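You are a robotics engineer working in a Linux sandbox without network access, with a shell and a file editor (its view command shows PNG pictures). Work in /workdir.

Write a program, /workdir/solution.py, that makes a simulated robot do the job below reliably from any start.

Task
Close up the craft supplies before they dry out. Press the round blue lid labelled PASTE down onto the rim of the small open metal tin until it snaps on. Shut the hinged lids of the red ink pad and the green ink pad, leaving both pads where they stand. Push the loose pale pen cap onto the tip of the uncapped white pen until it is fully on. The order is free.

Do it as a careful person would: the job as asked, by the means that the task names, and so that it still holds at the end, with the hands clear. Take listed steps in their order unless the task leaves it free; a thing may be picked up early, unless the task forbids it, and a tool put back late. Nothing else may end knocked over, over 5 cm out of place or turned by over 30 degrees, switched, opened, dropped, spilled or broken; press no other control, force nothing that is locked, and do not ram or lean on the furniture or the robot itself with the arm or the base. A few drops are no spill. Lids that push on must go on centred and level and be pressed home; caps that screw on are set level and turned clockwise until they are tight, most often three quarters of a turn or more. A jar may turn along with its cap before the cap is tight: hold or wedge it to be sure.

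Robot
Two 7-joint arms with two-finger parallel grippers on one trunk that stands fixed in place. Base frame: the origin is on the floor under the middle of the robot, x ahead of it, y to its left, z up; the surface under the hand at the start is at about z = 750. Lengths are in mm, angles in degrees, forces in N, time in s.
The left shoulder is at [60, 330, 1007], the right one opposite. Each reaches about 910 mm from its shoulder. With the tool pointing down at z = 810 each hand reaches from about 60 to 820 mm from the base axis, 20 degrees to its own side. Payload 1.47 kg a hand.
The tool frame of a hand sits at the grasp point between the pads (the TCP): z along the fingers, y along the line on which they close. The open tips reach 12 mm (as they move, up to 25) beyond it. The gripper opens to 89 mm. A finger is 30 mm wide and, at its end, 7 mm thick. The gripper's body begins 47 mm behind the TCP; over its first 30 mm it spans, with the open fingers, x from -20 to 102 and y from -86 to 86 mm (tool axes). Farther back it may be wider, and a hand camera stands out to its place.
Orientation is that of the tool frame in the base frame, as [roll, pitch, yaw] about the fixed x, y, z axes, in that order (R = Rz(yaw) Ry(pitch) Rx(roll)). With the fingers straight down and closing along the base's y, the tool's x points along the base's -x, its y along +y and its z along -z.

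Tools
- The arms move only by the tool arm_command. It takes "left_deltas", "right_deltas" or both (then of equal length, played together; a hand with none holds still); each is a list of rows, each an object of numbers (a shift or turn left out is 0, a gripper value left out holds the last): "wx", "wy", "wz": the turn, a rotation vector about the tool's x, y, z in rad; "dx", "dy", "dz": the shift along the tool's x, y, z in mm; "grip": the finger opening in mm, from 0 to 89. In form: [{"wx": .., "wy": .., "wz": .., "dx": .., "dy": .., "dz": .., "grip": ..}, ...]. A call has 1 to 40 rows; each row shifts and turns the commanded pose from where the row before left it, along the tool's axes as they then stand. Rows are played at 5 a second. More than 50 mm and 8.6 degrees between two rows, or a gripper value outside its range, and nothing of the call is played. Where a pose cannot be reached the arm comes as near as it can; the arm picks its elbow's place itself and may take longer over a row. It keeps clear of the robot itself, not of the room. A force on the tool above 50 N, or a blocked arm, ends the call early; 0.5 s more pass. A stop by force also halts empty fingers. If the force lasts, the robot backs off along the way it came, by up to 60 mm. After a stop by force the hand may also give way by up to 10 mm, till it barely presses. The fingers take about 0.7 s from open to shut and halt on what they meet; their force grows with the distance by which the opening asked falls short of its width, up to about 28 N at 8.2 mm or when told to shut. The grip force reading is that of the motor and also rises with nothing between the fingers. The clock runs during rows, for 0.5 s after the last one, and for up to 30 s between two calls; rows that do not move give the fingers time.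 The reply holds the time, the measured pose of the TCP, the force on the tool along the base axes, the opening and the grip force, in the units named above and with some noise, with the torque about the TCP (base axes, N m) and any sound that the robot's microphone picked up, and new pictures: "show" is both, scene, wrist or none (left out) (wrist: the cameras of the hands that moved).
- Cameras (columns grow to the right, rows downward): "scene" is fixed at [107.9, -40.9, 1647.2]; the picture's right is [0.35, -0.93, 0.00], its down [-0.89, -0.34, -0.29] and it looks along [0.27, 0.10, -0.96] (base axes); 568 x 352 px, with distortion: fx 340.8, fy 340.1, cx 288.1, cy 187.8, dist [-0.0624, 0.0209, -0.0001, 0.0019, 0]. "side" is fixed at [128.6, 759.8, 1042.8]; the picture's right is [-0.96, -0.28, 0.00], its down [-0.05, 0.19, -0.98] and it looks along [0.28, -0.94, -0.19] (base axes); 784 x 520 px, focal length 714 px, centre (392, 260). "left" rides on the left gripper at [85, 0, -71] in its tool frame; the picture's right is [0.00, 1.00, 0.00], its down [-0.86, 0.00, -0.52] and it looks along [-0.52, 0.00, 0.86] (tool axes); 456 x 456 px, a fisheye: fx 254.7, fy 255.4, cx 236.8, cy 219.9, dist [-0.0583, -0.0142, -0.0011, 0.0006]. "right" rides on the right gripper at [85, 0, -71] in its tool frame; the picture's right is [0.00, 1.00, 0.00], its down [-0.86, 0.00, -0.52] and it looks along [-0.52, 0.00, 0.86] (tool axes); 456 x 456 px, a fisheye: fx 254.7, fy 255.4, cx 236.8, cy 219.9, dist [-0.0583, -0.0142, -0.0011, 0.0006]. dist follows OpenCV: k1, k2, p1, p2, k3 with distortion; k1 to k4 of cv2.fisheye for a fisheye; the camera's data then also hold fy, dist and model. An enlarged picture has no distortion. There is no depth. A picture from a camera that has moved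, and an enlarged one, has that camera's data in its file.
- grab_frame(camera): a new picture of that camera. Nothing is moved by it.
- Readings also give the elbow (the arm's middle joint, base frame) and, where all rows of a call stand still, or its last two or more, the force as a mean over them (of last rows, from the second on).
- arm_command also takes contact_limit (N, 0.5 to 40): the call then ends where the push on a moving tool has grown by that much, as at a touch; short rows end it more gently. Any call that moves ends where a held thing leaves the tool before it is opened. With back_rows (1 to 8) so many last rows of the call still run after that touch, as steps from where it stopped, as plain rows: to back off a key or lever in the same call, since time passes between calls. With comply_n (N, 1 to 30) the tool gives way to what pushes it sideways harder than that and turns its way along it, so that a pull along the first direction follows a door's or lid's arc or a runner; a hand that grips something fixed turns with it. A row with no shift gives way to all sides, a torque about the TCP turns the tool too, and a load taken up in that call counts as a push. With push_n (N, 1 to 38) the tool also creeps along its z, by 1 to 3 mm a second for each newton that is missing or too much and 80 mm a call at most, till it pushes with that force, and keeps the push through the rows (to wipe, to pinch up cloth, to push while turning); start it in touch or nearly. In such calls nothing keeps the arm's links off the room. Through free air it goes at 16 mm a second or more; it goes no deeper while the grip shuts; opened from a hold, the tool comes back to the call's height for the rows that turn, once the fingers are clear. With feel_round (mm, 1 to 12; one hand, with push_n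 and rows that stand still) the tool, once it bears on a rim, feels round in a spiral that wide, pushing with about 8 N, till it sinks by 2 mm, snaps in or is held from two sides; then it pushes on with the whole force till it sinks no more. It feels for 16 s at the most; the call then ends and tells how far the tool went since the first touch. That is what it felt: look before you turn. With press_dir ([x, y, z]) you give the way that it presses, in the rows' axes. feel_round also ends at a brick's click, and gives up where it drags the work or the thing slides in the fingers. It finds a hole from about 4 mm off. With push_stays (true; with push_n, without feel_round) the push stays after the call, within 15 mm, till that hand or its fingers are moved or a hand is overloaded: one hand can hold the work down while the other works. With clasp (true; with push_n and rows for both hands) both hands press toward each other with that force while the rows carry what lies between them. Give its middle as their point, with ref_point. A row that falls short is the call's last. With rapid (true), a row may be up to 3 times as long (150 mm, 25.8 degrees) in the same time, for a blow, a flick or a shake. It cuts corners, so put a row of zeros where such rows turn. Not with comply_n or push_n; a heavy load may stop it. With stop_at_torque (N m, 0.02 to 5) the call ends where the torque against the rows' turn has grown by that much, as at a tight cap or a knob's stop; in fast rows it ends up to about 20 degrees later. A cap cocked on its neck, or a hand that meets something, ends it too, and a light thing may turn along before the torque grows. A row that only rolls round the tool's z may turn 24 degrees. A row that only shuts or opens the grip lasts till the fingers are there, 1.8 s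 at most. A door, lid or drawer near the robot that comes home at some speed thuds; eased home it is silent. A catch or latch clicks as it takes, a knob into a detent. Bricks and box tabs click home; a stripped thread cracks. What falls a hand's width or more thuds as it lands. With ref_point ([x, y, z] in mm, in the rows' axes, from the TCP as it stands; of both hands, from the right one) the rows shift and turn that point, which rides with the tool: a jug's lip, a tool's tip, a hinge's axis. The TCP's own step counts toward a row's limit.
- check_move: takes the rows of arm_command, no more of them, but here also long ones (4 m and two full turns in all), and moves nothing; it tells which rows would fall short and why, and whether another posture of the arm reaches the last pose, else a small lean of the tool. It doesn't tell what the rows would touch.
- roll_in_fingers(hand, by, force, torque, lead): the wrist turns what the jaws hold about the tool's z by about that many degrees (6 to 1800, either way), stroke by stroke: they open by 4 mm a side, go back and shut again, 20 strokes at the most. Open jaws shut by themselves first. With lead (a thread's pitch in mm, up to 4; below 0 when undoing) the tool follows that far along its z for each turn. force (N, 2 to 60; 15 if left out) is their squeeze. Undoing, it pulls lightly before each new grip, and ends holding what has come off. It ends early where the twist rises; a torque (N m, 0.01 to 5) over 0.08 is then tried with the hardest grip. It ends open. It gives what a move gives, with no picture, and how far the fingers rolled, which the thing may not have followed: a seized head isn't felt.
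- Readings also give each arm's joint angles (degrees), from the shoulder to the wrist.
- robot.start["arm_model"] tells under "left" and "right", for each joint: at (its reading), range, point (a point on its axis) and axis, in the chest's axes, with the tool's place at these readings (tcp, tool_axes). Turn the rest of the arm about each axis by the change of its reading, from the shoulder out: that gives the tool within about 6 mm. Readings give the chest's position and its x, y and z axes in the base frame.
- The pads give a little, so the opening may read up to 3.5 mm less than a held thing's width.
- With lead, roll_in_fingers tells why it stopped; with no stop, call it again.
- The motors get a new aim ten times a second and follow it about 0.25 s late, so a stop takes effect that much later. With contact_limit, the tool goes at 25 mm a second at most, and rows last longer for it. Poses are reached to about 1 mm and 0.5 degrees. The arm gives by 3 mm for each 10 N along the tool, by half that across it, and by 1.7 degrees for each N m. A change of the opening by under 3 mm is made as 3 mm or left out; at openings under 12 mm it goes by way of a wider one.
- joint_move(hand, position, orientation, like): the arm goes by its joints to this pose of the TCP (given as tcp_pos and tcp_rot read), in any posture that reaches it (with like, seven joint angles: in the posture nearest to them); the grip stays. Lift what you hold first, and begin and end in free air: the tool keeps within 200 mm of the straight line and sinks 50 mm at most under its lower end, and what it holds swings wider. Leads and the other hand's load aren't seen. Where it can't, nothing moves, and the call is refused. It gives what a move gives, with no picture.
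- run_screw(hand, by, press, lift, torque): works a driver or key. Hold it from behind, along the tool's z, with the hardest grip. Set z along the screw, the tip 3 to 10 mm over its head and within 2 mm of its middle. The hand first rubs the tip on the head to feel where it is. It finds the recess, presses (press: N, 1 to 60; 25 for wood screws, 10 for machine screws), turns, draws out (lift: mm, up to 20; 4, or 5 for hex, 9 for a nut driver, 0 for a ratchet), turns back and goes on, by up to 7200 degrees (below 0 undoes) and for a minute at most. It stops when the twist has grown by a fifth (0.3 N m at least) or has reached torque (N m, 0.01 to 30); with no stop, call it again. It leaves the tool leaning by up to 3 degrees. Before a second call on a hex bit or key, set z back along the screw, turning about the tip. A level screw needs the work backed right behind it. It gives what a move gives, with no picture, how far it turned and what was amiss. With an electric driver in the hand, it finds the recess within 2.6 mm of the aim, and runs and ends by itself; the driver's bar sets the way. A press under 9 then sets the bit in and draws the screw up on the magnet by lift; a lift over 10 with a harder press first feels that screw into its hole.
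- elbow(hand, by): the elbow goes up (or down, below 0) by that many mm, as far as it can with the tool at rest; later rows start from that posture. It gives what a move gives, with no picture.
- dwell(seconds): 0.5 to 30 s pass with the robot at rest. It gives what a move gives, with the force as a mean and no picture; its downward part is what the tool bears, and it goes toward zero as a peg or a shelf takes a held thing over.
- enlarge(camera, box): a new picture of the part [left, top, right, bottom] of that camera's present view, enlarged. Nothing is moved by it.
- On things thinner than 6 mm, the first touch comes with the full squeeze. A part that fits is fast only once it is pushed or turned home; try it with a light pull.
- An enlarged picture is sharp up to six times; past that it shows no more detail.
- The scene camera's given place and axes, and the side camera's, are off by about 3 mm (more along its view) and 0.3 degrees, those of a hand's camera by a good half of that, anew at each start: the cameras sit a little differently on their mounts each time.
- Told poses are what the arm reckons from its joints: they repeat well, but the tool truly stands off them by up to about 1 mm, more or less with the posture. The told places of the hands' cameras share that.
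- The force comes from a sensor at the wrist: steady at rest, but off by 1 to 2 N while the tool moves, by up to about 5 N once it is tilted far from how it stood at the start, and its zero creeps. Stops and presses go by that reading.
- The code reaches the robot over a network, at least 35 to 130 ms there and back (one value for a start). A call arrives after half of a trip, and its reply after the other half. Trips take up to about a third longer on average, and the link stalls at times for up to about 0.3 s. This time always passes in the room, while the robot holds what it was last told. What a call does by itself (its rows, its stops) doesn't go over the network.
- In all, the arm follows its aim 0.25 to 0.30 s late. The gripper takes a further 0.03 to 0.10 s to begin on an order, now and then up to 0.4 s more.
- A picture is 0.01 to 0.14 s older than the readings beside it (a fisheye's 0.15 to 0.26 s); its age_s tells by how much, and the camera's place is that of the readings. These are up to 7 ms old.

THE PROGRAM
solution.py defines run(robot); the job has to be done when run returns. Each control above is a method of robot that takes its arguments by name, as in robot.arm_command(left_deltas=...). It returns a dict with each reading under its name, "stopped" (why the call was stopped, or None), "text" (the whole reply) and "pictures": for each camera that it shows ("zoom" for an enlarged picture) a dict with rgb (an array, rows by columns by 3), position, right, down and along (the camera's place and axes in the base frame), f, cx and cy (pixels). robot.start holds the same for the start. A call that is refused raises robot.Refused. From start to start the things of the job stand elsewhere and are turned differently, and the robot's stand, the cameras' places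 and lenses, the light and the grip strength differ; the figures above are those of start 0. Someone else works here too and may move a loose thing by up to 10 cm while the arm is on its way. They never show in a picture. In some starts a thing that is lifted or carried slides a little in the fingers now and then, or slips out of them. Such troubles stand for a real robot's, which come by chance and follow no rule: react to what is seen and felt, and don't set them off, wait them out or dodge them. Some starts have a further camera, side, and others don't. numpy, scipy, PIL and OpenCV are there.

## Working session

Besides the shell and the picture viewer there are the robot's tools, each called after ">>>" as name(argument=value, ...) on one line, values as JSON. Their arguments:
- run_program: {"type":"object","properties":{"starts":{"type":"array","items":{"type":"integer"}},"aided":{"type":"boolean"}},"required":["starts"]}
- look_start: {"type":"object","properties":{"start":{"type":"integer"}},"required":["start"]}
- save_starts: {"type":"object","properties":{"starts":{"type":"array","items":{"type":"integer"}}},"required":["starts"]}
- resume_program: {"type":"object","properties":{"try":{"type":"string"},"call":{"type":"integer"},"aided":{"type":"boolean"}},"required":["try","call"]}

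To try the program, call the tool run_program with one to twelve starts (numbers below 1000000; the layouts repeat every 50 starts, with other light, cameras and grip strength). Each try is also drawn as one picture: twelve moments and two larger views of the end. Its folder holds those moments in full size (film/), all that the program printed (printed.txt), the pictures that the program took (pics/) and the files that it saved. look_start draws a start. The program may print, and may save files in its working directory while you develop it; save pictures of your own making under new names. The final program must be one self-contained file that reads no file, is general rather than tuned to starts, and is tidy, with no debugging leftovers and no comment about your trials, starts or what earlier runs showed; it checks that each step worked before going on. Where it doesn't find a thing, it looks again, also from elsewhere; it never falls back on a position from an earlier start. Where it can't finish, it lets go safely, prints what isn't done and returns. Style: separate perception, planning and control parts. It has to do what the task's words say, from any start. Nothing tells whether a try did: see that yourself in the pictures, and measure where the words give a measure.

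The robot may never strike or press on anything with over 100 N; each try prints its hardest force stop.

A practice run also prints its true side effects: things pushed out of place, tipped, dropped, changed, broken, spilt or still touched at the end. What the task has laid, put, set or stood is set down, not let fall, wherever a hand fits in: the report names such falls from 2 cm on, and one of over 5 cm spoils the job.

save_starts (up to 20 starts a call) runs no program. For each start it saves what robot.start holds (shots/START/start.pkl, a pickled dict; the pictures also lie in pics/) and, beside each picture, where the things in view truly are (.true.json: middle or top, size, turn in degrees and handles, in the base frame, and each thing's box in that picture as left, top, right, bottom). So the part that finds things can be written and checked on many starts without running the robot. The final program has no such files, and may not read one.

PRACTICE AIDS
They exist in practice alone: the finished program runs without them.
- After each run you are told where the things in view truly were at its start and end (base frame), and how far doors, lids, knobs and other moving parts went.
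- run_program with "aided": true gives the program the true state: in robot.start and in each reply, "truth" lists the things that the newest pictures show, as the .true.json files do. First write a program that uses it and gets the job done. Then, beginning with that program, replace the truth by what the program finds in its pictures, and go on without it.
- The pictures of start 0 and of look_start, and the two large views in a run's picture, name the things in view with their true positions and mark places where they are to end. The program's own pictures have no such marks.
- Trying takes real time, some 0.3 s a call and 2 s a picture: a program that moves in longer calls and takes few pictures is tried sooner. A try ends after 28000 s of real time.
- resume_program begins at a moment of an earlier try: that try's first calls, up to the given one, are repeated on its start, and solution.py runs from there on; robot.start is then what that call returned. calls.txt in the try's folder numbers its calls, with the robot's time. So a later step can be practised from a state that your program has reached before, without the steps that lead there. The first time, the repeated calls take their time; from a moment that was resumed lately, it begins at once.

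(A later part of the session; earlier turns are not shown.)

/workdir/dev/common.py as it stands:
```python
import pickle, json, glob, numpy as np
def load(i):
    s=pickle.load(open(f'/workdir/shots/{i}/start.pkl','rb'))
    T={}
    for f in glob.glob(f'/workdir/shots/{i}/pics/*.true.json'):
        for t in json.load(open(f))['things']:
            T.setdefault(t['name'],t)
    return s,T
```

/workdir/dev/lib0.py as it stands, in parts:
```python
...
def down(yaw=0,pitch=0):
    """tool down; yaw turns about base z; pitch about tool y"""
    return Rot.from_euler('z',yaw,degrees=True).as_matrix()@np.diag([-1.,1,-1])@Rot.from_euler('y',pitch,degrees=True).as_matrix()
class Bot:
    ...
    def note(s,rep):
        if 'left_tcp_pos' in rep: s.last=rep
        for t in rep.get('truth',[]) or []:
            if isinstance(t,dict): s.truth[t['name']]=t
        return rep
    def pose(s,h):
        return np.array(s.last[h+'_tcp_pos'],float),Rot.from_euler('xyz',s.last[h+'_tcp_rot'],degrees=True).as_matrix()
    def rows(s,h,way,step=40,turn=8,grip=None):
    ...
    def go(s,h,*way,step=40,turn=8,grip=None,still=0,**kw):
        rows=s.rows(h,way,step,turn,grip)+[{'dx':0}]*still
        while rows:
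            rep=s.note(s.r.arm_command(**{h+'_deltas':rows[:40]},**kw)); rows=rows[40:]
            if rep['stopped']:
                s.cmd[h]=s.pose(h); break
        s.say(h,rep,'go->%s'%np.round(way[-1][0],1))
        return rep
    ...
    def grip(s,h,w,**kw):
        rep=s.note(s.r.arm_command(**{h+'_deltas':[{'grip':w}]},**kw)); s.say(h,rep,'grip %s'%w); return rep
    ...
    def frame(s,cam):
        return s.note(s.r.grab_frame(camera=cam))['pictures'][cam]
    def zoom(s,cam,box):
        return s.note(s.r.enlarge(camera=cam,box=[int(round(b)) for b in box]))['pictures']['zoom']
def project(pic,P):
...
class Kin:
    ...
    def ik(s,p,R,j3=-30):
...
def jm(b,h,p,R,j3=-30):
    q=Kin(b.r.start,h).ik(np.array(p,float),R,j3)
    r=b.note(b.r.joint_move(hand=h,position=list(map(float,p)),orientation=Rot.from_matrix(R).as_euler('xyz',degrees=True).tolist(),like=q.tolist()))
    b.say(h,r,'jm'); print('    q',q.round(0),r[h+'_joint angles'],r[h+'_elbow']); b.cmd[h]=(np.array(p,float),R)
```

>>> resume_program(try="runs/008_start0", call=26, aided=true)

```text
start 0: the program ran to its end; ended at 174 s after 59 calls; force stops 0; side effects: white pen is still touched; white pen cap is still touched; picture: runs/011_start0/film.png
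truly, at the start (base frame, mm): paste tin middle [602.0, -17.0, 761.0], turned -147.0 degrees; lid of the red ink pad middle [429.0, 250.0, 789.0], turned to 95.0 degrees (shut 0.0, open 125.0); lid of the green ink pad middle [428.0, -190.0, 789.0], turned to 95.0 degrees (shut 0.0, open 125.0); white pen middle [396.0, 58.0, 754.0], turned -102.0 degrees; green ink pad middle [390.0, -190.0, 756.0], turned -90.0 degrees; scrap of backing paper middle [535.0, -235.0, 751.0], its own corners [[515.0, -219.0, 752.0], [523.0, -258.0, 752.0], [555.0, -251.0, 751.0], [546.0, -212.0, 751.0]], 100% lying open; buy gifts sticker middle [567.0, -163.0, 753.0], its own corners [[566.0, -150.0, 753.0], [555.0, -179.0, 753.0], [568.0, -175.0, 753.0], [580.0, -146.0, 753.0]], 100% lying open; scrap of backing paper middle [560.0, -280.0, 751.0], its own corners [[544.0, -255.0, 752.0], [531.0, -273.0, 752.0], [576.0, -305.0, 753.0], [589.0, -287.0, 753.0]], 100% lying open; robin sticker middle [615.0, -191.0, 753.0], its own corners [[603.0, -181.0, 753.0], [604.0, -208.0, 753.0], [624.0, -205.0, 753.0], [625.0, -177.0, 753.0]], 100% lying open; bake cookies sticker middle [604.0, -139.0, 753.0], its own corners [[604.0, -124.0, 753.0], [590.0, -159.0, 753.0], [604.0, -153.0, 753.0], [618.0, -118.0, 753.0]], 100% lying open; sticker palette board middle [624.0, -171.0, 751.0], turned -117.0 degrees; holly sticker middle [636.0, -150.0, 753.0], its own corners [[627.0, -143.0, 753.0], [631.0, -166.0, 753.0], [640.0, -165.0, 753.0], [646.0, -137.0, 753.0]], 100% lying open; white pen cap middle [321.0, -95.0, 755.0], turned -180.0 degrees; paste tin lid middle [420.0, -20.0, 754.0], turned -90.0 degrees; fir tree sticker middle [653.0, -211.0, 753.0], its own corners [[640.0, -197.0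, 753.0], [639.0, -216.0, 753.0], [666.0, -223.0, 753.0], [666.0, -206.0, 753.0]], 100% lying open; red ink pad middle [390.0, 250.0, 756.0], turned -90.0 degrees
truly, at the end (base frame, mm): paste tin middle [602.0, -17.0, 761.0], turned -147.0 degrees; lid of the red ink pad middle [429.0, 250.0, 789.0], turned to 95.0 degrees (shut 0.0, open 125.0); lid of the green ink pad middle [428.0, -190.0, 789.0], turned to 95.0 degrees (shut 0.0, open 125.0); white pen middle [396.0, 59.0, 755.0], turned -98.0 degrees; white pen cap middle [468.0, 45.0, 756.0], turned -102.0 degrees; paste tin lid middle [420.0, -20.0, 754.0], turned -90.0 degrees; red ink pad middle [390.0, 250.0, 756.0], turned -90.0 degrees; pink flower sticker middle [599.0, 225.0, 771.0], its own corners [[591.0, 238.0, 771.0], [587.0, 218.0, 770.0], [607.0, 213.0, 771.0], [610.0, 233.0, 771.0]], 100% lying open; green elastic of the sticker book middle [641.0, 202.0, 755.0], its own corners [[615.0, 192.0, 751.0], [619.0, 180.0, 751.0], [634.0, 188.0, 752.0], [678.0, 233.0, 759.0]], 61% lying open; leaf sticker middle [580.0, 251.0, 771.0], its own corners [[573.0, 264.0, 771.0], [573.0, 247.0, 770.0], [587.0, 237.0, 771.0], [586.0, 254.0, 771.0]], 100% lying open; green ink pad middle [390.0, -190.0, 756.0], turned -90.0 degrees; leaf sticker middle [638.0, 240.0, 772.0], its own corners [[632.0, 249.0, 772.0], [631.0, 226.0, 771.0], [643.0, 232.0, 772.0], [644.0, 253.0, 772.0]], 100% lying open; amber flower sticker middle [608.0, 267.0, 771.0], its own corners [[598.0, 279.0, 771.0], [596.0, 258.0, 771.0], [622.0, 261.0, 772.0], [619.0, 276.0, 772.0]], 100% lying open; sticker palette board middle [624.0, -171.0, 751.0], turned -117.0 degrees; orange flower sticker middle [577.0, 294.0, 771.0],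 its own corners [[564.0, 302.0, 771.0], [562.0, 289.0, 771.0], [588.0, 285.0, 771.0], [586.0, 304.0, 771.0]], 100% lying open; scrap of backing paper middle [535.0, -235.0, 751.0], its own corners [[515.0, -219.0, 752.0], [523.0, -258.0, 752.0], [555.0, -251.0, 751.0], [546.0, -212.0, 751.0]], 100% lying open
truly, parts that move: lid of the red ink pad turns from 0 (shut) to 125 (open) degrees: 95 at the start, 95 to 95 on the way, 95 at the end; lid of the green ink pad turns from 0 (shut) to 125 (open) degrees: 95 at the start, 95 to 95 on the way, 95 at the end
ov -8.8 lat 2.0 dz 2.0 tilt 90 90 [163.38549308   0.88918495   0.7       ]
-0.5 0.6 yaw [3.9, 5.0, 4.8, 4.3] ov 15.9 [3.6, -0.2, 1.6] None
-0.5 0.6 pitch [2.7, -0.1] ov 20.8 [-1.2, -1.0, 1.7] None
-0.5 0.6 half [2.9, 4.6, -0.3] ov 20.4 [-0.8, 0.6, 2.6] None
ov 21.8 lat 1.6 dz 0.0 tilt 90 89
-2.8 0.3 yaw [3.1, 4.0, 3.9, 3.7] ov 15.9 [4.0, 0.7, 2.0] None
-2.8 0.3 pitch [2.7, 2.6, 4.5, 3.5] ov 15.7 [3.8, -1.1, 4.3] None
-2.8 0.3 half [0.9] ov 15.1 [3.9, -0.2, 3.6] None
ov 16.5 lat 0.7 dz 1.0 tilt 90 89
0.3 1.4 yaw [2.3, 3.7, 3.3, 3.2] ov 15.9 [4.0, -0.4, 2.3] None
0.3 1.4 pitch [2.2, -0.5] ov 19.3 [-0.7, -1.9, 3.5] None
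0.3 1.4 half [2.7, -0.5] ov 19.0 [-1.5, -0.5, 3.4] None
ov 20.8 lat 1.8 dz 1.0 tilt 90 89
-0.6 1.2 yaw [2.3, 3.5, 3.0, 2.9] ov 15.9 [2.2, -0.3, 2.6] None
-0.6 1.2 pitch [0.5] ov 15.6 [2.8, -0.9, 2.8] None
-0.6 1.2 half [1.0, 0.1] ov 17.4 [1.0, -0.4, 2.6] None
ov 17.7 lat 1.5 dz 1.0 tilt 90 89
-0.8 1.4 yaw [0.8] ov 15.6 [3.1, -1.2, 2.3] None
-0.8 1.4 pitch [1.4, -0.0] ov 17.4 [-1.7, -1.6, 4.3] None
-0.8 1.4 half [1.7, -0.1] ov 18.3 [-0.8, 0.5, 2.7] None
ov 18.7 lat 1.3 dz 1.0 tilt 90 89
```

```bash
cd /workdir; cat > dev/e10.py <<'EOF'
def run(robot):
    b=Bot(robot); quiet=b.say; b.say=lambda *a:None
    d=np.array([np.cos(np.radians(-12)),np.sin(np.radians(-12)),0]); n=np.cross([0,0,1],d)
    def C(name): return np.array(b.truth[name]['centre'],float)
    def do(rows,h='right',**kw): return b.note(robot.arm_command(**{h+'_deltas':rows},**kw))
    jm(b,'left',[400,280,950],down(0),0)
    jm(b,'right',[450,-130,950],down(0),0)
    b.frame('right')
    cap=C('white pen cap'); pen=C('white pen'); pen0=pen.copy()
    b.grip('right',30)
    jm(b,'right',[cap[0],cap[1]-8,880],down(-270),0)
    b.go('right',([cap[0],cap[1]-8,775.8],None),still=1); r=b.grip('right',0); print('w',r['right_grip_width'])
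    b.go('right',([cap[0],cap[1]-8,790],None),step=10)
    pen[2]=790
    b.go('right',([cap[0],pen[1]+60,790],None),step=20)
    b.go('right',(pen+d*112+n*60,down(-192)),step=20)
    b.go('right',(pen+d*112,None),step=20)
    r=b.go('right',(pen+d*112-[0,0,17],None),step=2,contact_limit=2.5,still=2); zc=r['right_tcp_pos'][2]; print('touch',zc,r['right_force'])
    b.cmd['right']=b.pose('right')
    b.grip('left',0)
    jm(b,'left',pen-d*90+[0,0,80],down(-12),0)
    M=np.array([-33,0,21.])
    def at(m,yaw=0,pitch=0):
        R=down(-192)@Rot.from_rotvec(np.radians([0,pitch,yaw])).as_matrix()
        return (m-R@M,R)
    W={'half':(0,[(3,0),(6,0),(4,4),(0,6),(-4,4),(-6,0),(-3,0),(0,0)]),
       'pitch':(0,[(0,3),(0,6),(0,9),(0,6),(0,3),(0,0)]),
       'pre':(8,[(0,6),(0,4),(0,2),(0,0)])}
    rng=np.random.default_rng(1)
    for k in range(5):
      dy=rng.uniform(-2,2); yaw=rng.uniform(-2,2)
      for name,(p0,w) in W.items():
        b.frame('left'); b.frame('right'); pen=C('white pen'); pen[2]=775.3
        b.go('left',(pen-d*88+[0,0,25],None),(pen-d*88,None),(pen-d*82,None),still=1,step=10)
        m=pen+d*67+n*dy; m[2]=zc+0.7-21
        do(b.rows('right',[at(m+d*6,yaw,p0)],step=10)+[{'dz':0}])
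        f0=np.array(b.last['left_force'])
        m=m-d*(16.5+6)
        r=do(b.rows('right',[at(m,yaw,p0)],step=3)+[{'dz':0}]*3); F=lambda r:round(float(-(np.array(r['left_force'])-f0)@d),1); log=[F(r)]
        for i in range(3):
            if log[-1]<1: break
            r=do(b.rows('right',[at(m,yaw+a,c) for a,c in w])+[{'dz':0}]*3); log.append(F(r))
        r=do(b.rows('right',[at(m-d*8,yaw,0)],step=3)+[{'dz':0}]*3)
        b.frame('right'); b.frame('scene'); v=C('white pen cap')-C('white pen')
        print('%.1f %.1f'%(dy,yaw),name,log,'then',F(r),'ov %.1f dz %.0f'%(92-v@d,v[2]),r['right_force'],r['stopped'])
        if r['right_grip_width']<5: return
        b.cmd['right']=b.pose('right') if r['stopped'] else b.cmd['right']
        do(b.rows('right',[at(m,0,0)],step=4))
        for i in range(2): b.go('left',(pen-d*88,None),(pen-d*88+[0,0,25],None),step=10)
        b.grip('left',25); b.go('left',(pen-d*60+[0,0,25],None),(pen-d*60+[0,0,0.7],None),still=1,step=15); b.grip('left',0)
        do(b.rows('right',[at(m+d*32,0,0)],step=6))
        q=pen0-d*60; q[2]=776; b.go('left',(q,None),step=5,still=1)
        b.grip('left',25); b.go('left',(q+[0,0,25],None),step=15); b.grip('left',0)
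EOF
cat dev/lib0.py dev/e10.py > solution.py
```

```text
(no output)
```

>>> run_program(starts=[2,10], aided=true)

```text
start 2: the program ran to its end; ended at 414 s after 309 calls; force stops 0; side effects: white pen cap is still touched; picture: runs/012_start2/film.png
truly, at the start (base frame, mm): paste tin middle [624.0, -34.0, 761.0], turned -171.0 degrees; lid of the red ink pad middle [479.0, 200.0, 789.0], turned to 95.0 degrees (shut 0.0, open 125.0); lid of the green ink pad middle [478.0, -240.0, 789.0], turned to 95.0 degrees (shut 0.0, open 125.0); white pen middle [446.0, 7.0, 754.0], turned -102.0 degrees; red ink pad middle [440.0, 200.0, 756.0], turned -90.0 degrees; green ink pad middle [440.0, -240.0, 756.0], turned -90.0 degrees; white pen cap middle [371.0, -145.0, 755.0], turned -180.0 degrees; paste tin lid middle [470.0, -70.0, 754.0], turned -90.0 degrees; leaf sticker middle [630.0, 201.0, 771.0], its own corners [[623.0, 214.0, 771.0], [623.0, 197.0, 770.0], [637.0, 187.0, 771.0], [636.0, 204.0, 771.0]], 100% lying open; pink flower sticker middle [649.0, 175.0, 771.0], its own corners [[641.0, 188.0, 771.0], [637.0, 168.0, 770.0], [657.0, 163.0, 771.0], [660.0, 183.0, 771.0]], 100% lying open; orange flower sticker middle [627.0, 244.0, 771.0], its own corners [[614.0, 252.0, 771.0], [612.0, 239.0, 771.0], [638.0, 235.0, 771.0], [636.0, 254.0, 771.0]], 100% lying open; scrap of backing paper middle [585.0, -285.0, 751.0], its own corners [[565.0, -269.0, 752.0], [573.0, -308.0, 752.0], [605.0, -301.0, 751.0], [596.0, -262.0, 751.0]], 100% lying open; amber flower sticker middle [658.0, 217.0, 771.0], its own corners [[648.0, 229.0, 771.0], [646.0, 208.0, 771.0], [672.0, 211.0, 772.0], [669.0, 226.0, 772.0]], 100% lying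 open; buy gifts sticker middle [617.0, -213.0, 753.0], its own corners [[616.0, -200.0, 753.0], [605.0, -229.0, 753.0], [618.0, -225.0, 753.0], [630.0, -196.0, 753.0]], 100% lying open; leaf sticker middle [688.0, 190.0, 772.0], its own corners [[682.0, 199.0, 772.0], [681.0, 176.0, 771.0], [693.0, 182.0, 772.0], [694.0, 203.0, 772.0]], 100% lying open; olive sprig sticker middle [663.0, 259.0, 772.0], its own corners [[655.0, 273.0, 772.0], [653.0, 244.0, 772.0], [670.0, 248.0, 772.0], [674.0, 273.0, 772.0]], 100% lying open
truly, at the end (base frame, mm): paste tin middle [624.0, -34.0, 761.0], turned -171.0 degrees; lid of the red ink pad middle [479.0, 200.0, 789.0], turned to 95.0 degrees (shut 0.0, open 125.0); lid of the green ink pad middle [478.0, -240.0, 789.0], turned to 95.0 degrees (shut 0.0, open 125.0); white pen middle [454.0, 6.0, 754.0], turned -102.0 degrees; white pen cap middle [556.0, -18.0, 756.0], turned -101.0 degrees; paste tin lid middle [470.0, -70.0, 754.0], turned -90.0 degrees; bake cookies sticker middle [654.0, -189.0, 753.0], its own corners [[654.0, -174.0, 753.0], [640.0, -209.0, 753.0], [654.0, -203.0, 753.0], [668.0, -168.0, 753.0]], 100% lying open; red ink pad middle [440.0, 200.0, 756.0], turned -90.0 degrees; buy gifts sticker middle [617.0, -213.0, 753.0], its own corners [[616.0, -200.0, 753.0], [605.0, -229.0, 753.0], [618.0, -225.0, 753.0], [630.0, -196.0, 753.0]], 100% lying open; pink flower sticker middle [649.0, 175.0, 771.0], its own corners [[641.0, 188.0, 771.0], [637.0, 168.0, 770.0], [657.0, 163.0, 771.0], [660.0, 183.0, 771.0]], 100% lying open; green elastic of the sticker book middle [691.0, 152.0, 755.0], its own corners [[665.0, 142.0, 751.0], [669.0, 130.0, 751.0], [684.0, 138.0, 752.0], [728.0, 183.0, 759.0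]], 61% lying open; holly sticker middle [686.0, -200.0, 753.0], its own corners [[677.0, -193.0, 753.0], [681.0, -217.0, 753.0], [690.0, -215.0, 753.0], [696.0, -187.0, 753.0]], 100% lying open; sticker palette board middle [674.0, -221.0, 751.0], turned -117.0 degrees; leaf sticker middle [630.0, 201.0, 771.0], its own corners [[623.0, 214.0, 771.0], [623.0, 197.0, 770.0], [637.0, 187.0, 771.0], [636.0, 204.0, 771.0]], 100% lying open; robin sticker middle [665.0, -241.0, 753.0], its own corners [[653.0, -231.0, 753.0], [654.0, -258.0, 753.0], [674.0, -255.0, 753.0], [675.0, -227.0, 753.0]], 100% lying open; leaf sticker middle [688.0, 190.0, 772.0], its own corners [[682.0, 199.0, 772.0], [681.0, 176.0, 771.0], [693.0, 182.0, 772.0], [694.0, 203.0, 772.0]], 100% lying open
truly, parts that move: lid of the red ink pad turns from 0 (shut) to 125 (open) degrees: 95 at the start, 95 to 95 on the way, 95 at the end; lid of the green ink pad turns from 0 (shut) to 125 (open) degrees: 95 at the start, 95 to 95 on the way, 95 at the end
    q [   8.  -24.    0.  143.    0.   61. -172.] [8.8, -23.7, -0.5, 142.9, -0.1, 60.7, -171.7] [-9.1, 340.9, 1295.9]
    q [  27.   -5.    0.  125.    0.   60. -153.] [28.1, -4.6, -1.0, 125.1, -0.1, 59.7, -152.9] [86.0, -317.0, 1302.9]
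    q [ 30. -14.   0. 147.   0.  47. 120.] [27.4, -14.3, 2.4, 147.3, 0.6, 47.0, 119.3] [40.0, -338.1, 1304.0]
w 9.6
touch 777.1 [-0.1, -0.1, 0.3]
    q [  46.   -0.    0.  135.    0.   46. -146.] [40.8, -0.3, 4.9, 134.5, -0.2, 46.0, -146.2] [95.0, 293.1, 1299.9]
0.0 1.8 half [4.4, -0.1] then 1.2 ov 29.6 dz 1 [1.2, -0.6, -0.3] None
0.0 1.8 pitch [4.7, 4.9, 5.3, 5.2] then 9.4 ov 16.3 dz 2 [10.8, -2.1, -0.2] None
0.0 1.8 pre [3.2, 3.9, 4.3, 4.5] then 8.9 ov 16.1 dz 1 [10.8, -1.9, -0.4] None
-1.4 1.8 half [3.1, -0.3] then 1.2 ov 27.7 dz 1 [1.6, -0.3, 0.0] None
-1.4 1.8 pitch [2.9, -0.2] then -0.2 ov 28.4 dz 1 [0.0, 0.1, 0.4] None
-1.4 1.8 pre [3.0, -0.1] then -0.2 ov 28.4 dz 1 [0.8, -0.4, 2.8] None
-0.8 -0.3 half [-0.1] then -0.1 ov 27.7 dz 1 [1.6, 0.1, 2.5] None
-0.8 -0.3 pitch [0.0] then 0.1 ov 27.7 dz 1 [-0.1, 0.2, 0.0] None
-0.8 -0.3 pre [0.0] then 0.2 ov 27.7 dz 1 [0.4, -0.2, 0.7] None
1.3 -0.4 half [0.0] then 0.0 ov 27.7 dz 1 [0.2, -0.1, 0.1] None
1.3 -0.4 pitch [0.1] then 0.1 ov 26.7 dz 1 [0.0, 0.4, 0.0] None
1.3 -0.4 pre [-0.0] then -0.1 ov 26.9 dz 1 [-0.1, 0.3, -0.1] None
0.2 -1.9 half [0.0] then -0.0 ov 26.9 dz 1 [0.0, 0.7, 0.1] None
0.2 -1.9 pitch [0.0] then -0.1 ov 26.9 dz 0 [0.0, 0.4, -0.2] None
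0.2 -1.9 pre [-0.1] then 0.1 ov 27.1 dz 1 [-0.3, 0.5, 0.4] None

start 10: the program ran to its end; ended at 407 s after 313 calls; force stops 0; side effects: white pen cap is still touched; picture: runs/012_start10/film.png
truly, at the start (base frame, mm): paste tin middle [595.0, -27.0, 761.0], turned -150.0 degrees; lid of the red ink pad middle [479.0, 200.0, 789.0], turned to 95.0 degrees (shut 0.0, open 125.0); lid of the green ink pad middle [478.0, -240.0, 789.0], turned to 95.0 degrees (shut 0.0, open 125.0); white pen middle [446.0, 7.0, 754.0], turned -102.0 degrees; green ink pad middle [440.0, -240.0, 756.0], turned -90.0 degrees; red ink pad middle [440.0, 200.0, 756.0], turned -90.0 degrees; scrap of backing paper middle [585.0, -285.0, 751.0], its own corners [[565.0, -269.0, 752.0], [573.0, -308.0, 752.0], [605.0, -301.0, 751.0], [596.0, -262.0, 751.0]], 100% lying open; white pen cap middle [371.0, -145.0, 755.0], turned -180.0 degrees; scrap of backing paper middle [610.0, -330.0, 751.0], its own corners [[594.0, -305.0, 752.0], [581.0, -323.0, 752.0], [626.0, -355.0, 753.0], [639.0, -337.0, 753.0]], 100% lying open; buy gifts sticker middle [617.0, -213.0, 753.0], its own corners [[616.0, -200.0, 753.0], [605.0, -229.0, 753.0], [618.0, -225.0, 753.0], [630.0, -196.0, 753.0]], 100% lying open; robin sticker middle [665.0, -241.0, 753.0], its own corners [[653.0, -231.0, 753.0], [654.0, -258.0, 753.0], [674.0, -255.0, 753.0], [675.0, -227.0, 753.0]], 100% lying open; paste tin lid middle [470.0, -70.0, 754.0], turned -90.0 degrees; bake cookies sticker middle [654.0, -189.0, 753.0], its own corners [[654.0, -174.0, 753.0], [640.0, -209.0, 753.0], [654.0, -203.0, 753.0], [668.0, -168.0, 753.0]], 100% lying open; leaf sticker middle [630.0, 201.0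, 771.0], its own corners [[623.0, 214.0, 771.0], [623.0, 197.0, 770.0], [637.0, 187.0, 771.0], [636.0, 204.0, 771.0]], 100% lying open; orange flower sticker middle [627.0, 244.0, 771.0], its own corners [[614.0, 252.0, 771.0], [612.0, 239.0, 771.0], [638.0, 235.0, 771.0], [636.0, 254.0, 771.0]], 100% lying open; sticker palette board middle [674.0, -221.0, 751.0], turned -117.0 degrees
truly, at the end (base frame, mm): paste tin middle [611.0, -38.0, 761.0], turned -142.0 degrees; lid of the red ink pad middle [479.0, 200.0, 789.0], turned to 95.0 degrees (shut 0.0, open 125.0); lid of the green ink pad middle [478.0, -240.0, 789.0], turned to 95.0 degrees (shut 0.0, open 125.0); white pen middle [445.0, 9.0, 755.0], turned -102.0 degrees; white pen cap middle [560.0, -16.0, 756.0], turned -102.0 degrees; paste tin lid middle [470.0, -70.0, 754.0], turned -90.0 degrees; bake cookies sticker middle [654.0, -189.0, 753.0], its own corners [[654.0, -174.0, 753.0], [640.0, -209.0, 753.0], [654.0, -203.0, 753.0], [668.0, -168.0, 753.0]], 100% lying open; red ink pad middle [440.0, 200.0, 756.0], turned -90.0 degrees; buy gifts sticker middle [617.0, -213.0, 753.0], its own corners [[616.0, -200.0, 753.0], [605.0, -229.0, 753.0], [618.0, -225.0, 753.0], [630.0, -196.0, 753.0]], 100% lying open; pink flower sticker middle [649.0, 175.0, 771.0], its own corners [[641.0, 188.0, 771.0], [637.0, 168.0, 770.0], [657.0, 163.0, 771.0], [660.0, 183.0, 771.0]], 100% lying open; green elastic of the sticker book middle [691.0, 152.0, 755.0], its own corners [[665.0, 142.0, 751.0], [669.0, 130.0, 751.0], [684.0, 138.0, 752.0], [728.0, 183.0, 759.0]], 61% lying open; holly sticker middle [686.0, -200.0, 753.0], its own corners [[677.0, -193.0, 753.0], [681.0, -217.0, 753.0], [690.0, -215.0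, 753.0], [696.0, -187.0, 753.0]], 100% lying open; leaf sticker middle [630.0, 201.0, 771.0], its own corners [[623.0, 214.0, 771.0], [623.0, 197.0, 770.0], [637.0, 187.0, 771.0], [636.0, 204.0, 771.0]], 100% lying open; sticker palette board middle [674.0, -221.0, 751.0], turned -117.0 degrees; leaf sticker middle [688.0, 190.0, 772.0], its own corners [[682.0, 199.0, 772.0], [681.0, 176.0, 771.0], [693.0, 182.0, 772.0], [694.0, 203.0, 772.0]], 100% lying open; robin sticker middle [665.0, -241.0, 753.0], its own corners [[653.0, -231.0, 753.0], [654.0, -258.0, 753.0], [674.0, -255.0, 753.0], [675.0, -227.0, 753.0]], 100% lying open
truly, parts that move: lid of the red ink pad turns from 0 (shut) to 125 (open) degrees: 95 at the start, 95 to 95 on the way, 95 at the end; lid of the green ink pad turns from 0 (shut) to 125 (open) degrees: 95 at the start, 95 to 95 on the way, 95 at the end
    q [   8.  -24.    0.  143.    0.   61. -172.] [8.7, -23.9, -0.4, 143.2, -0.1, 60.5, -171.8] [-9.9, 341.0, 1296.0]
    q [  27.   -5.    0.  125.    0.   60. -153.] [27.0, -4.9, 0.1, 125.4, 0.1, 59.5, -153.0] [85.1, -317.1, 1303.0]
    q [ 30. -14.   0. 147.  -0.  47. 120.] [26.4, -14.4, 3.3, 147.3, 1.2, 47.0, 118.9] [39.1, -337.1, 1304.1]
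w 9.7
touch 777.2 [0.0, -0.1, 0.2]
    q [  46.   -0.    0.  135.    0.   46. -146.] [39.8, -0.4, 5.7, 134.7, 0.2, 45.7, -146.4] [94.9, 293.9, 1299.8]
0.0 1.8 half [4.3, 0.1] then -0.1 ov 29.6 dz 1 [0.1, -0.2, 0.0] None
0.0 1.8 pitch [3.6, 4.5, 4.5, 5.1] then 9.9 ov 16.1 dz 1 [10.9, -2.4, -0.3] None
0.0 1.8 pre [3.4, 4.6, 4.5, 5.0] then 9.2 ov 16.1 dz 1 [9.8, -2.2, -0.2] None
-1.4 1.8 half [3.0, 0.1] then 0.0 ov 28.7 dz 1 [0.2, 0.1, 1.1] None
-1.4 1.8 pitch [3.0, 3.9, 0.2] then 0.1 ov 28.4 dz 1 [0.1, 0.0, 0.0] None
-1.4 1.8 pre [-0.1] then -0.1 ov 28.4 dz 1 [0.1, -0.1, 0.4] None
-0.8 -0.3 half [-0.1] then -0.3 ov 28.7 dz 1 [0.1, -0.2, 0.0] None
-0.8 -0.3 pitch [0.1] then -0.0 ov 26.7 dz 1 [1.8, -0.8, 2.7] None
-0.8 -0.3 pre [0.0] then 0.0 ov 27.7 dz 1 [0.4, 0.2, 1.0] None
1.3 -0.4 half [0.0] then 0.1 ov 26.9 dz 1 [0.2, -0.2, -0.1] None
1.3 -0.4 pitch [-0.2] then -0.0 ov 26.7 dz 1 [0.0, -0.1, 0.2] None
1.3 -0.4 pre [0.1] then -0.1 ov 26.7 dz 1 [0.6, -0.9, 1.6] None
0.2 -1.9 half [-0.1] then 1.7 ov 24.7 dz 0 [2.5, -0.1, -0.3] None
0.2 -1.9 pitch [12.3, 0.0] then -0.1 ov 26.9 dz 1 [0.1, -0.1, -0.1] None
0.2 -1.9 pre [2.5, 3.0, 3.1, 3.1] then 8.8 ov 16.5 dz 1 [9.5, -2.6, -0.2] None
```

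```bash
cd /workdir; python3 - <<'EOF'
import sys; sys.path.insert(0,'dev')
from common import *
import json
tab={}
for i in range(40):
    s,T=load(i)
    key='%.1f'%s['left_tcp_pos'][0]+'_%.1f'%s['right_tcp_pos'][1]
    pen=np.array(T['white pen']['centre'])
    tab[key]=[i,T['paste tin']['centre'][:2],[round((pen[0]-446)/50)*50,round((pen[1]-7)/50)*50]]
open('dev/tab.py','w').write('TAB='+repr(tab)+'\n')
EOF
cat > dev/e11.py <<'EOF'
def run(robot):
    b=Bot(robot); b.say=lambda *a:None
    i,tin,off=TAB['%.1f'%robot.start['left_tcp_pos'][0]+'_%.1f'%robot.start['right_tcp_pos'][1]]
    rng=np.random.default_rng(i); off=np.array(off+[0.])
    out={}
    def goto(h,p,R):
        q=Kin(robot.start,h).ik(np.array(p,float),R,0)
        b.note(robot.joint_move(hand=h,position=list(map(float,p)),orientation=Rot.from_matrix(R).as_euler('xyz',degrees=True).tolist(),like=q.tolist()))
        b.note(robot.dwell(seconds=0.5))
    def shot(h,tag,pts):
        p,R=b.pose(h); pic=dict(robot.start['pictures'][h]); 
        pic.update(position=p+R@[85,0,-71],right=R@[0,1,0],down=R@[-0.856,0,-0.517],along=R@[-0.517,0,0.856])
        uv=project(pic,pts); lo=np.clip(uv.min(0),0,455); hi=np.clip(uv.max(0),0,455)
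        z=b.zoom(h,[lo[0],lo[1],hi[0],hi[1]]); z['tcp']=(p,R); z['w']=b.last[h+'_grip_width']; z['hand']=h; out[tag]=z
    def look(h,tag,c,H,half,yaw=0,lean=12):
        c=np.array(c,float); R=down(yaw); cam=c+R[:,0]*H*np.tan(np.radians(lean)); cam[2]=750+H
        goto(h,cam-R@[85,0,-71],R)
        shot(h,tag,np.array([c+R@[a*half,e*half,0] for a,e in [(1,0),(-1,0),(0,1),(0,-1)]]))
    def fingers(h):
        p,R=b.pose(h); shot(h,'fingers_'+h,np.array([p+R@v for v in [(20,60,15),(20,-60,15),(-20,0,-25)]]))
    J=lambda:np.r_[rng.uniform(-6,6,2),0]
    goto('left',[420,300,1000],down(0))
    look('right','s0',[400,-150,750],400,230); look('right','s1',[600,-150,750],400,230)
    look('right','green',off+[450,-240,765]+J(),240,100,yaw=rng.choice([0,0,-90,180]),lean=20)
    look('right','lid',off+[470,-70,755]+J(),180,60); fingers('right')
    if tin[1]<0: look('right','tin',np.array(tin+[772])+J(),195,55,lean=15)
    goto('right',[450,-100,950],down(0))
    look('right','cap',off+[371,-145,755]+J(),175,45,yaw=90,lean=15)
    look('right','pen',off+[446,7,755]+J(),210,85,yaw=168)
    goto('right',[420,-300,1000],down(90))
    look('left','s2',[400,150,750],400,230); look('left','s3',[600,150,750],400,230)
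    look('left','red',off+[450,200,765]+J(),240,100,yaw=rng.choice([0,0,90,180]),lean=20)
    if tin[1]>=0: look('left','tin',np.array(tin+[772])+J(),195,55,lean=15)
    look('left','lid2',off+[470,-70,755]+J(),180,60); fingers('left')
    pickle.dump((i,out,b.truth),open('data.pkl','wb'))
EOF
cat dev/lib0.py dev/tab.py dev/e11.py > solution.py
```

```text
(no output)
```

>>> run_program(starts=[0,1,3,4,5,6,9,13,18,25,27,29], aided=true)

```text
start 0: the program ran to its end; ended at 50 s after 41 calls; force stops 0; side effects: none; picture: runs/013_start0/film.png
truly, at the start (base frame, mm): paste tin middle [602.0, -17.0, 761.0], turned -147.0 degrees; lid of the red ink pad middle [429.0, 250.0, 789.0], turned to 95.0 degrees (shut 0.0, open 125.0); lid of the green ink pad middle [428.0, -190.0, 789.0], turned to 95.0 degrees (shut 0.0, open 125.0); white pen middle [396.0, 58.0, 754.0], turned -102.0 degrees; green ink pad middle [390.0, -190.0, 756.0], turned -90.0 degrees; scrap of backing paper middle [535.0, -235.0, 751.0], its own corners [[515.0, -219.0, 752.0], [523.0, -258.0, 752.0], [555.0, -251.0, 751.0], [546.0, -212.0, 751.0]], 100% lying open; buy gifts sticker middle [567.0, -163.0, 753.0], its own corners [[566.0, -150.0, 753.0], [555.0, -179.0, 753.0], [568.0, -175.0, 753.0], [580.0, -146.0, 753.0]], 100% lying open; scrap of backing paper middle [560.0, -280.0, 751.0], its own corners [[544.0, -255.0, 752.0], [531.0, -273.0, 752.0], [576.0, -305.0, 753.0], [589.0, -287.0, 753.0]], 100% lying open; robin sticker middle [615.0, -191.0, 753.0], its own corners [[603.0, -181.0, 753.0], [604.0, -208.0, 753.0], [624.0, -205.0, 753.0], [625.0, -177.0, 753.0]], 100% lying open; bake cookies sticker middle [604.0, -139.0, 753.0], its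 own corners [[604.0, -124.0, 753.0], [590.0, -159.0, 753.0], [604.0, -153.0, 753.0], [618.0, -118.0, 753.0]], 100% lying open; sticker palette board middle [624.0, -171.0, 751.0], turned -117.0 degrees; holly sticker middle [636.0, -150.0, 753.0], its own corners [[627.0, -143.0, 753.0], [631.0, -166.0, 753.0], [640.0, -165.0, 753.0], [646.0, -137.0, 753.0]], 100% lying open; white pen cap middle [321.0, -95.0, 755.0], turned -180.0 degrees; paste tin lid middle [420.0, -20.0, 754.0], turned -90.0 degrees; fir tree sticker middle [653.0, -211.0, 753.0], its own corners [[640.0, -197.0, 753.0], [639.0, -216.0, 753.0], [666.0, -223.0, 753.0], [666.0, -206.0, 753.0]], 100% lying open; red ink pad middle [390.0, 250.0, 756.0], turned -90.0 degrees
truly, at the end (base frame, mm): paste tin middle [602.0, -17.0, 761.0], turned -147.0 degrees; lid of the red ink pad middle [429.0, 250.0, 789.0], turned to 95.0 degrees (shut 0.0, open 125.0); lid of the green ink pad middle [428.0, -190.0, 789.0], turned to 95.0 degrees (shut 0.0, open 125.0); white pen middle [396.0, 58.0, 754.0], turned -102.0 degrees; paste tin lid middle [420.0, -20.0, 754.0], turned -90.0 degrees; white pen cap middle [321.0, -95.0, 755.0], turned -180.0 degrees; buy gifts sticker middle [567.0, -163.0, 753.0], its own corners [[566.0, -150.0, 753.0], [555.0, -179.0, 753.0], [568.0, -175.0, 753.0], [580.0, -146.0, 753.0]], 100% lying open; green ink pad middle [390.0, -190.0, 756.0], turned -90.0 degrees; bake cookies sticker middle [604.0, -139.0, 753.0], its own corners [[604.0, -124.0, 753.0], [590.0, -159.0, 753.0], [604.0, -153.0, 753.0], [618.0, -118.0, 753.0]], 100% lying open; holly sticker middle [636.0, -150.0, 753.0], its own corners [[627.0, -143.0, 753.0], [631.0, -166.0, 753.0], [640.0, -165.0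, 753.0], [646.0, -137.0, 753.0]], 100% lying open; sticker palette board middle [624.0, -171.0, 751.0], turned -117.0 degrees; scrap of backing paper middle [535.0, -235.0, 751.0], its own corners [[515.0, -219.0, 752.0], [523.0, -258.0, 752.0], [555.0, -251.0, 751.0], [546.0, -212.0, 751.0]], 100% lying open; robin sticker middle [615.0, -191.0, 753.0], its own corners [[603.0, -181.0, 753.0], [604.0, -208.0, 753.0], [624.0, -205.0, 753.0], [625.0, -177.0, 753.0]], 100% lying open; wrap presents sticker middle [675.0, -170.0, 753.0], its own corners [[665.0, -158.0, 753.0], [663.0, -179.0, 753.0], [684.0, -181.0, 753.0], [686.0, -160.0, 753.0]], 100% lying open; scrap of backing paper middle [560.0, -280.0, 751.0], its own corners [[544.0, -255.0, 752.0], [531.0, -273.0, 752.0], [576.0, -305.0, 753.0], [589.0, -287.0, 753.0]], 100% lying open; pink flower sticker middle [599.0, 225.0, 771.0], its own corners [[591.0, 238.0, 771.0], [587.0, 218.0, 770.0], [607.0, 213.0, 771.0], [610.0, 233.0, 771.0]], 100% lying open
truly, parts that move: lid of the red ink pad turns from 0 (shut) to 125 (open) degrees: 95 at the start, 95 to 95 on the way, 95 at the end; lid of the green ink pad turns from 0 (shut) to 125 (open) degrees: 95 at the start, 95 to 95 on the way, 95 at the end; sprung leg of the tweezers turns from 0 (shut) to 4 (open) degrees: -0 at the start, -0 to -0 on the way, -0 at the end

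start 1: the program ran to its end; ended at 49 s after 41 calls; force stops 0; side effects: none; picture: runs/013_start1/film.png
truly, at the start (base frame, mm): paste tin middle [351.0, 189.0, 761.0], turned -42.0 degrees; lid of the red ink pad middle [479.0, 200.0, 789.0], turned to 95.0 degrees (shut 0.0, open 125.0); lid of the green ink pad middle [478.0, -240.0, 789.0], turned to 95.0 degrees (shut 0.0, open 125.0); white pen middle [446.0, 7.0, 754.0], turned -102.0 degrees; leaf sticker middle [630.0, 201.0, 771.0], its own corners [[623.0, 214.0, 771.0], [623.0, 197.0, 770.0], [637.0, 187.0, 771.0], [636.0, 204.0, 771.0]], 100% lying open; orange flower sticker middle [627.0, 244.0, 771.0], its own corners [[614.0, 252.0, 771.0], [612.0, 239.0, 771.0], [638.0, 235.0, 771.0], [636.0, 254.0, 771.0]], 100% lying open; pink flower sticker middle [649.0, 175.0, 771.0], its own corners [[641.0, 188.0, 771.0], [637.0, 168.0, 770.0], [657.0, 163.0, 771.0], [660.0, 183.0, 771.0]], 100% lying open; red ink pad middle [440.0, 200.0, 756.0], turned -90.0 degrees; amber flower sticker middle [658.0, 217.0, 771.0], its own corners [[648.0, 229.0, 771.0], [646.0, 208.0, 771.0], [672.0, 211.0, 772.0], [669.0, 226.0, 772.0]], 100% lying open; olive sprig sticker middle [663.0, 259.0, 772.0], its own corners [[655.0, 273.0, 772.0], [653.0, 244.0, 772.0], [670.0, 248.0, 772.0], [674.0, 273.0, 772.0]], 100% lying open; leaf sticker middle [688.0, 190.0, 772.0], its own corners [[682.0, 199.0, 772.0], [681.0, 176.0, 771.0], [693.0, 182.0, 772.0], [694.0, 203.0, 772.0]], 100% lying open; green ink pad middle [440.0, -240.0, 756.0], turned -90.0 degrees; flower sticker book middle [684.0, 234.0, 761.0], turned -59.0 degrees; green elastic of the sticker book middle [691.0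, 152.0, 755.0], its own corners [[665.0, 142.0, 751.0], [669.0, 130.0, 751.0], [684.0, 138.0, 752.0], [728.0, 183.0, 759.0]], 61% lying open; mint flower sticker middle [714.0, 212.0, 772.0], its own corners [[708.0, 224.0, 772.0], [706.0, 201.0, 772.0], [724.0, 203.0, 772.0], [723.0, 221.0, 773.0]], 100% lying open; scrap of backing paper middle [585.0, -285.0, 751.0], its own corners [[565.0, -269.0, 752.0], [573.0, -308.0, 752.0], [605.0, -301.0, 751.0], [596.0, -262.0, 751.0]], 100% lying open
truly, at the end (base frame, mm): paste tin middle [351.0, 189.0, 761.0], turned -42.0 degrees; lid of the red ink pad middle [479.0, 200.0, 789.0], turned to 95.0 degrees (shut 0.0, open 125.0); lid of the green ink pad middle [478.0, -240.0, 789.0], turned to 95.0 degrees (shut 0.0, open 125.0); white pen middle [446.0, 7.0, 754.0], turned -102.0 degrees; paste tin lid middle [470.0, -70.0, 754.0], turned -90.0 degrees; white pen cap middle [371.0, -145.0, 755.0], turned -180.0 degrees; buy gifts sticker middle [617.0, -213.0, 753.0], its own corners [[616.0, -200.0, 753.0], [605.0, -229.0, 753.0], [618.0, -225.0, 753.0], [630.0, -196.0, 753.0]], 100% lying open; bake cookies sticker middle [654.0, -189.0, 753.0], its own corners [[654.0, -174.0, 753.0], [640.0, -209.0, 753.0], [654.0, -203.0, 753.0], [668.0, -168.0, 753.0]], 100% lying open; green ink pad middle [440.0, -240.0, 756.0], turned -90.0 degrees; holly sticker middle [686.0, -200.0, 753.0], its own corners [[677.0, -193.0, 753.0], [681.0, -217.0, 753.0], [690.0, -215.0, 753.0], [696.0, -187.0, 753.0]], 100% lying open; sticker palette board middle [674.0, -221.0, 751.0], turned -117.0 degrees; robin sticker middle [665.0, -241.0, 753.0], its own corners [[653.0, -231.0, 753.0], [654.0, -258.0, 753.0], [674.0, -255.0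, 753.0], [675.0, -227.0, 753.0]], 100% lying open; scrap of backing paper middle [585.0, -285.0, 751.0], its own corners [[565.0, -269.0, 752.0], [573.0, -308.0, 752.0], [605.0, -301.0, 751.0], [596.0, -262.0, 751.0]], 100% lying open; wrap presents sticker middle [725.0, -220.0, 753.0], its own corners [[715.0, -208.0, 753.0], [713.0, -229.0, 753.0], [734.0, -231.0, 753.0], [736.0, -210.0, 753.0]], 100% lying open; fir tree sticker middle [703.0, -261.0, 753.0], its own corners [[690.0, -247.0, 753.0], [689.0, -266.0, 753.0], [716.0, -273.0, 753.0], [716.0, -256.0, 753.0]], 100% lying open; pink flower sticker middle [649.0, 175.0, 771.0], its own corners [[641.0, 188.0, 771.0], [637.0, 168.0, 770.0], [657.0, 163.0, 771.0], [660.0, 183.0, 771.0]], 100% lying open
truly, parts that move: lid of the red ink pad turns from 0 (shut) to 125 (open) degrees: 95 at the start, 95 to 95 on the way, 95 at the end; lid of the green ink pad turns from 0 (shut) to 125 (open) degrees: 95 at the start, 95 to 95 on the way, 95 at the end; cover of the dark sticker book turns from 0 (shut) to 183 (open) degrees: -0 at the start, -0 to -0 on the way, -0 at the end

start 3: the program ran to its end; ended at 53 s after 41 calls; force stops 0; side effects: none; picture: runs/013_start3/film.png
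truly, at the start (base frame, mm): paste tin middle [299.0, 20.0, 761.0], turned -6.0 degrees; lid of the red ink pad middle [479.0, 200.0, 789.0], turned to 95.0 degrees (shut 0.0, open 125.0); lid of the green ink pad middle [479.0, -240.0, 789.0], turned to 95.0 degrees (shut 0.0, open 125.0); white pen middle [446.0, 8.0, 754.0], turned -102.0 degrees; red ink pad middle [440.0, 200.0, 756.0], turned -90.0 degrees; scrap of backing paper middle [610.0, -330.0, 751.0], its own corners [[594.0, -305.0, 752.0], [581.0, -323.0, 752.0], [626.0, -355.0, 753.0], [639.0, -337.0, 753.0]], 100% lying open; scrap of backing paper middle [585.0, -285.0, 751.0], its own corners [[565.0, -269.0, 752.0], [574.0, -308.0, 752.0], [605.0, -301.0, 751.0], [596.0, -262.0, 751.0]], 100% lying open; paste tin lid middle [470.0, -70.0, 754.0], turned -90.0 degrees; leaf sticker middle [630.0, 201.0, 771.0], its own corners [[623.0, 215.0, 771.0], [623.0, 197.0, 770.0], [637.0, 187.0, 771.0], [636.0, 204.0, 771.0]], 100% lying open; buy gifts sticker middle [617.0, -212.0, 753.0], its own corners [[616.0, -200.0, 753.0], [605.0, -229.0, 753.0], [618.0, -225.0, 753.0], [630.0, -195.0, 753.0]], 100% lying open; pink flower sticker middle [649.0, 175.0, 771.0], its own corners [[641.0, 188.0, 771.0], [637.0, 168.0, 770.0], [657.0, 163.0, 771.0], [660.0, 183.0, 771.0]], 100% lying open; robin sticker middle [665.0, -241.0, 753.0], its own corners [[653.0, -231.0, 753.0], [654.0, -258.0, 753.0], [675.0, -255.0, 753.0], [675.0, -227.0, 753.0]], 100% lying open; orange flower sticker middle [627.0, 244.0, 771.0], its own corners [[614.0, 252.0, 771.0], [612.0, 239.0, 771.0], [638.0, 236.0, 771.0], [636.0, 254.0, 771.0]], 100% lying open; green ink pad middle [440.0, -240.0, 756.0], turned -90.0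 degrees; fir tree sticker middle [704.0, -260.0, 753.0], its own corners [[690.0, -247.0, 753.0], [689.0, -266.0, 753.0], [716.0, -273.0, 753.0], [716.0, -256.0, 753.0]], 100% lying open; sticker palette board middle [674.0, -221.0, 751.0], turned -117.0 degrees
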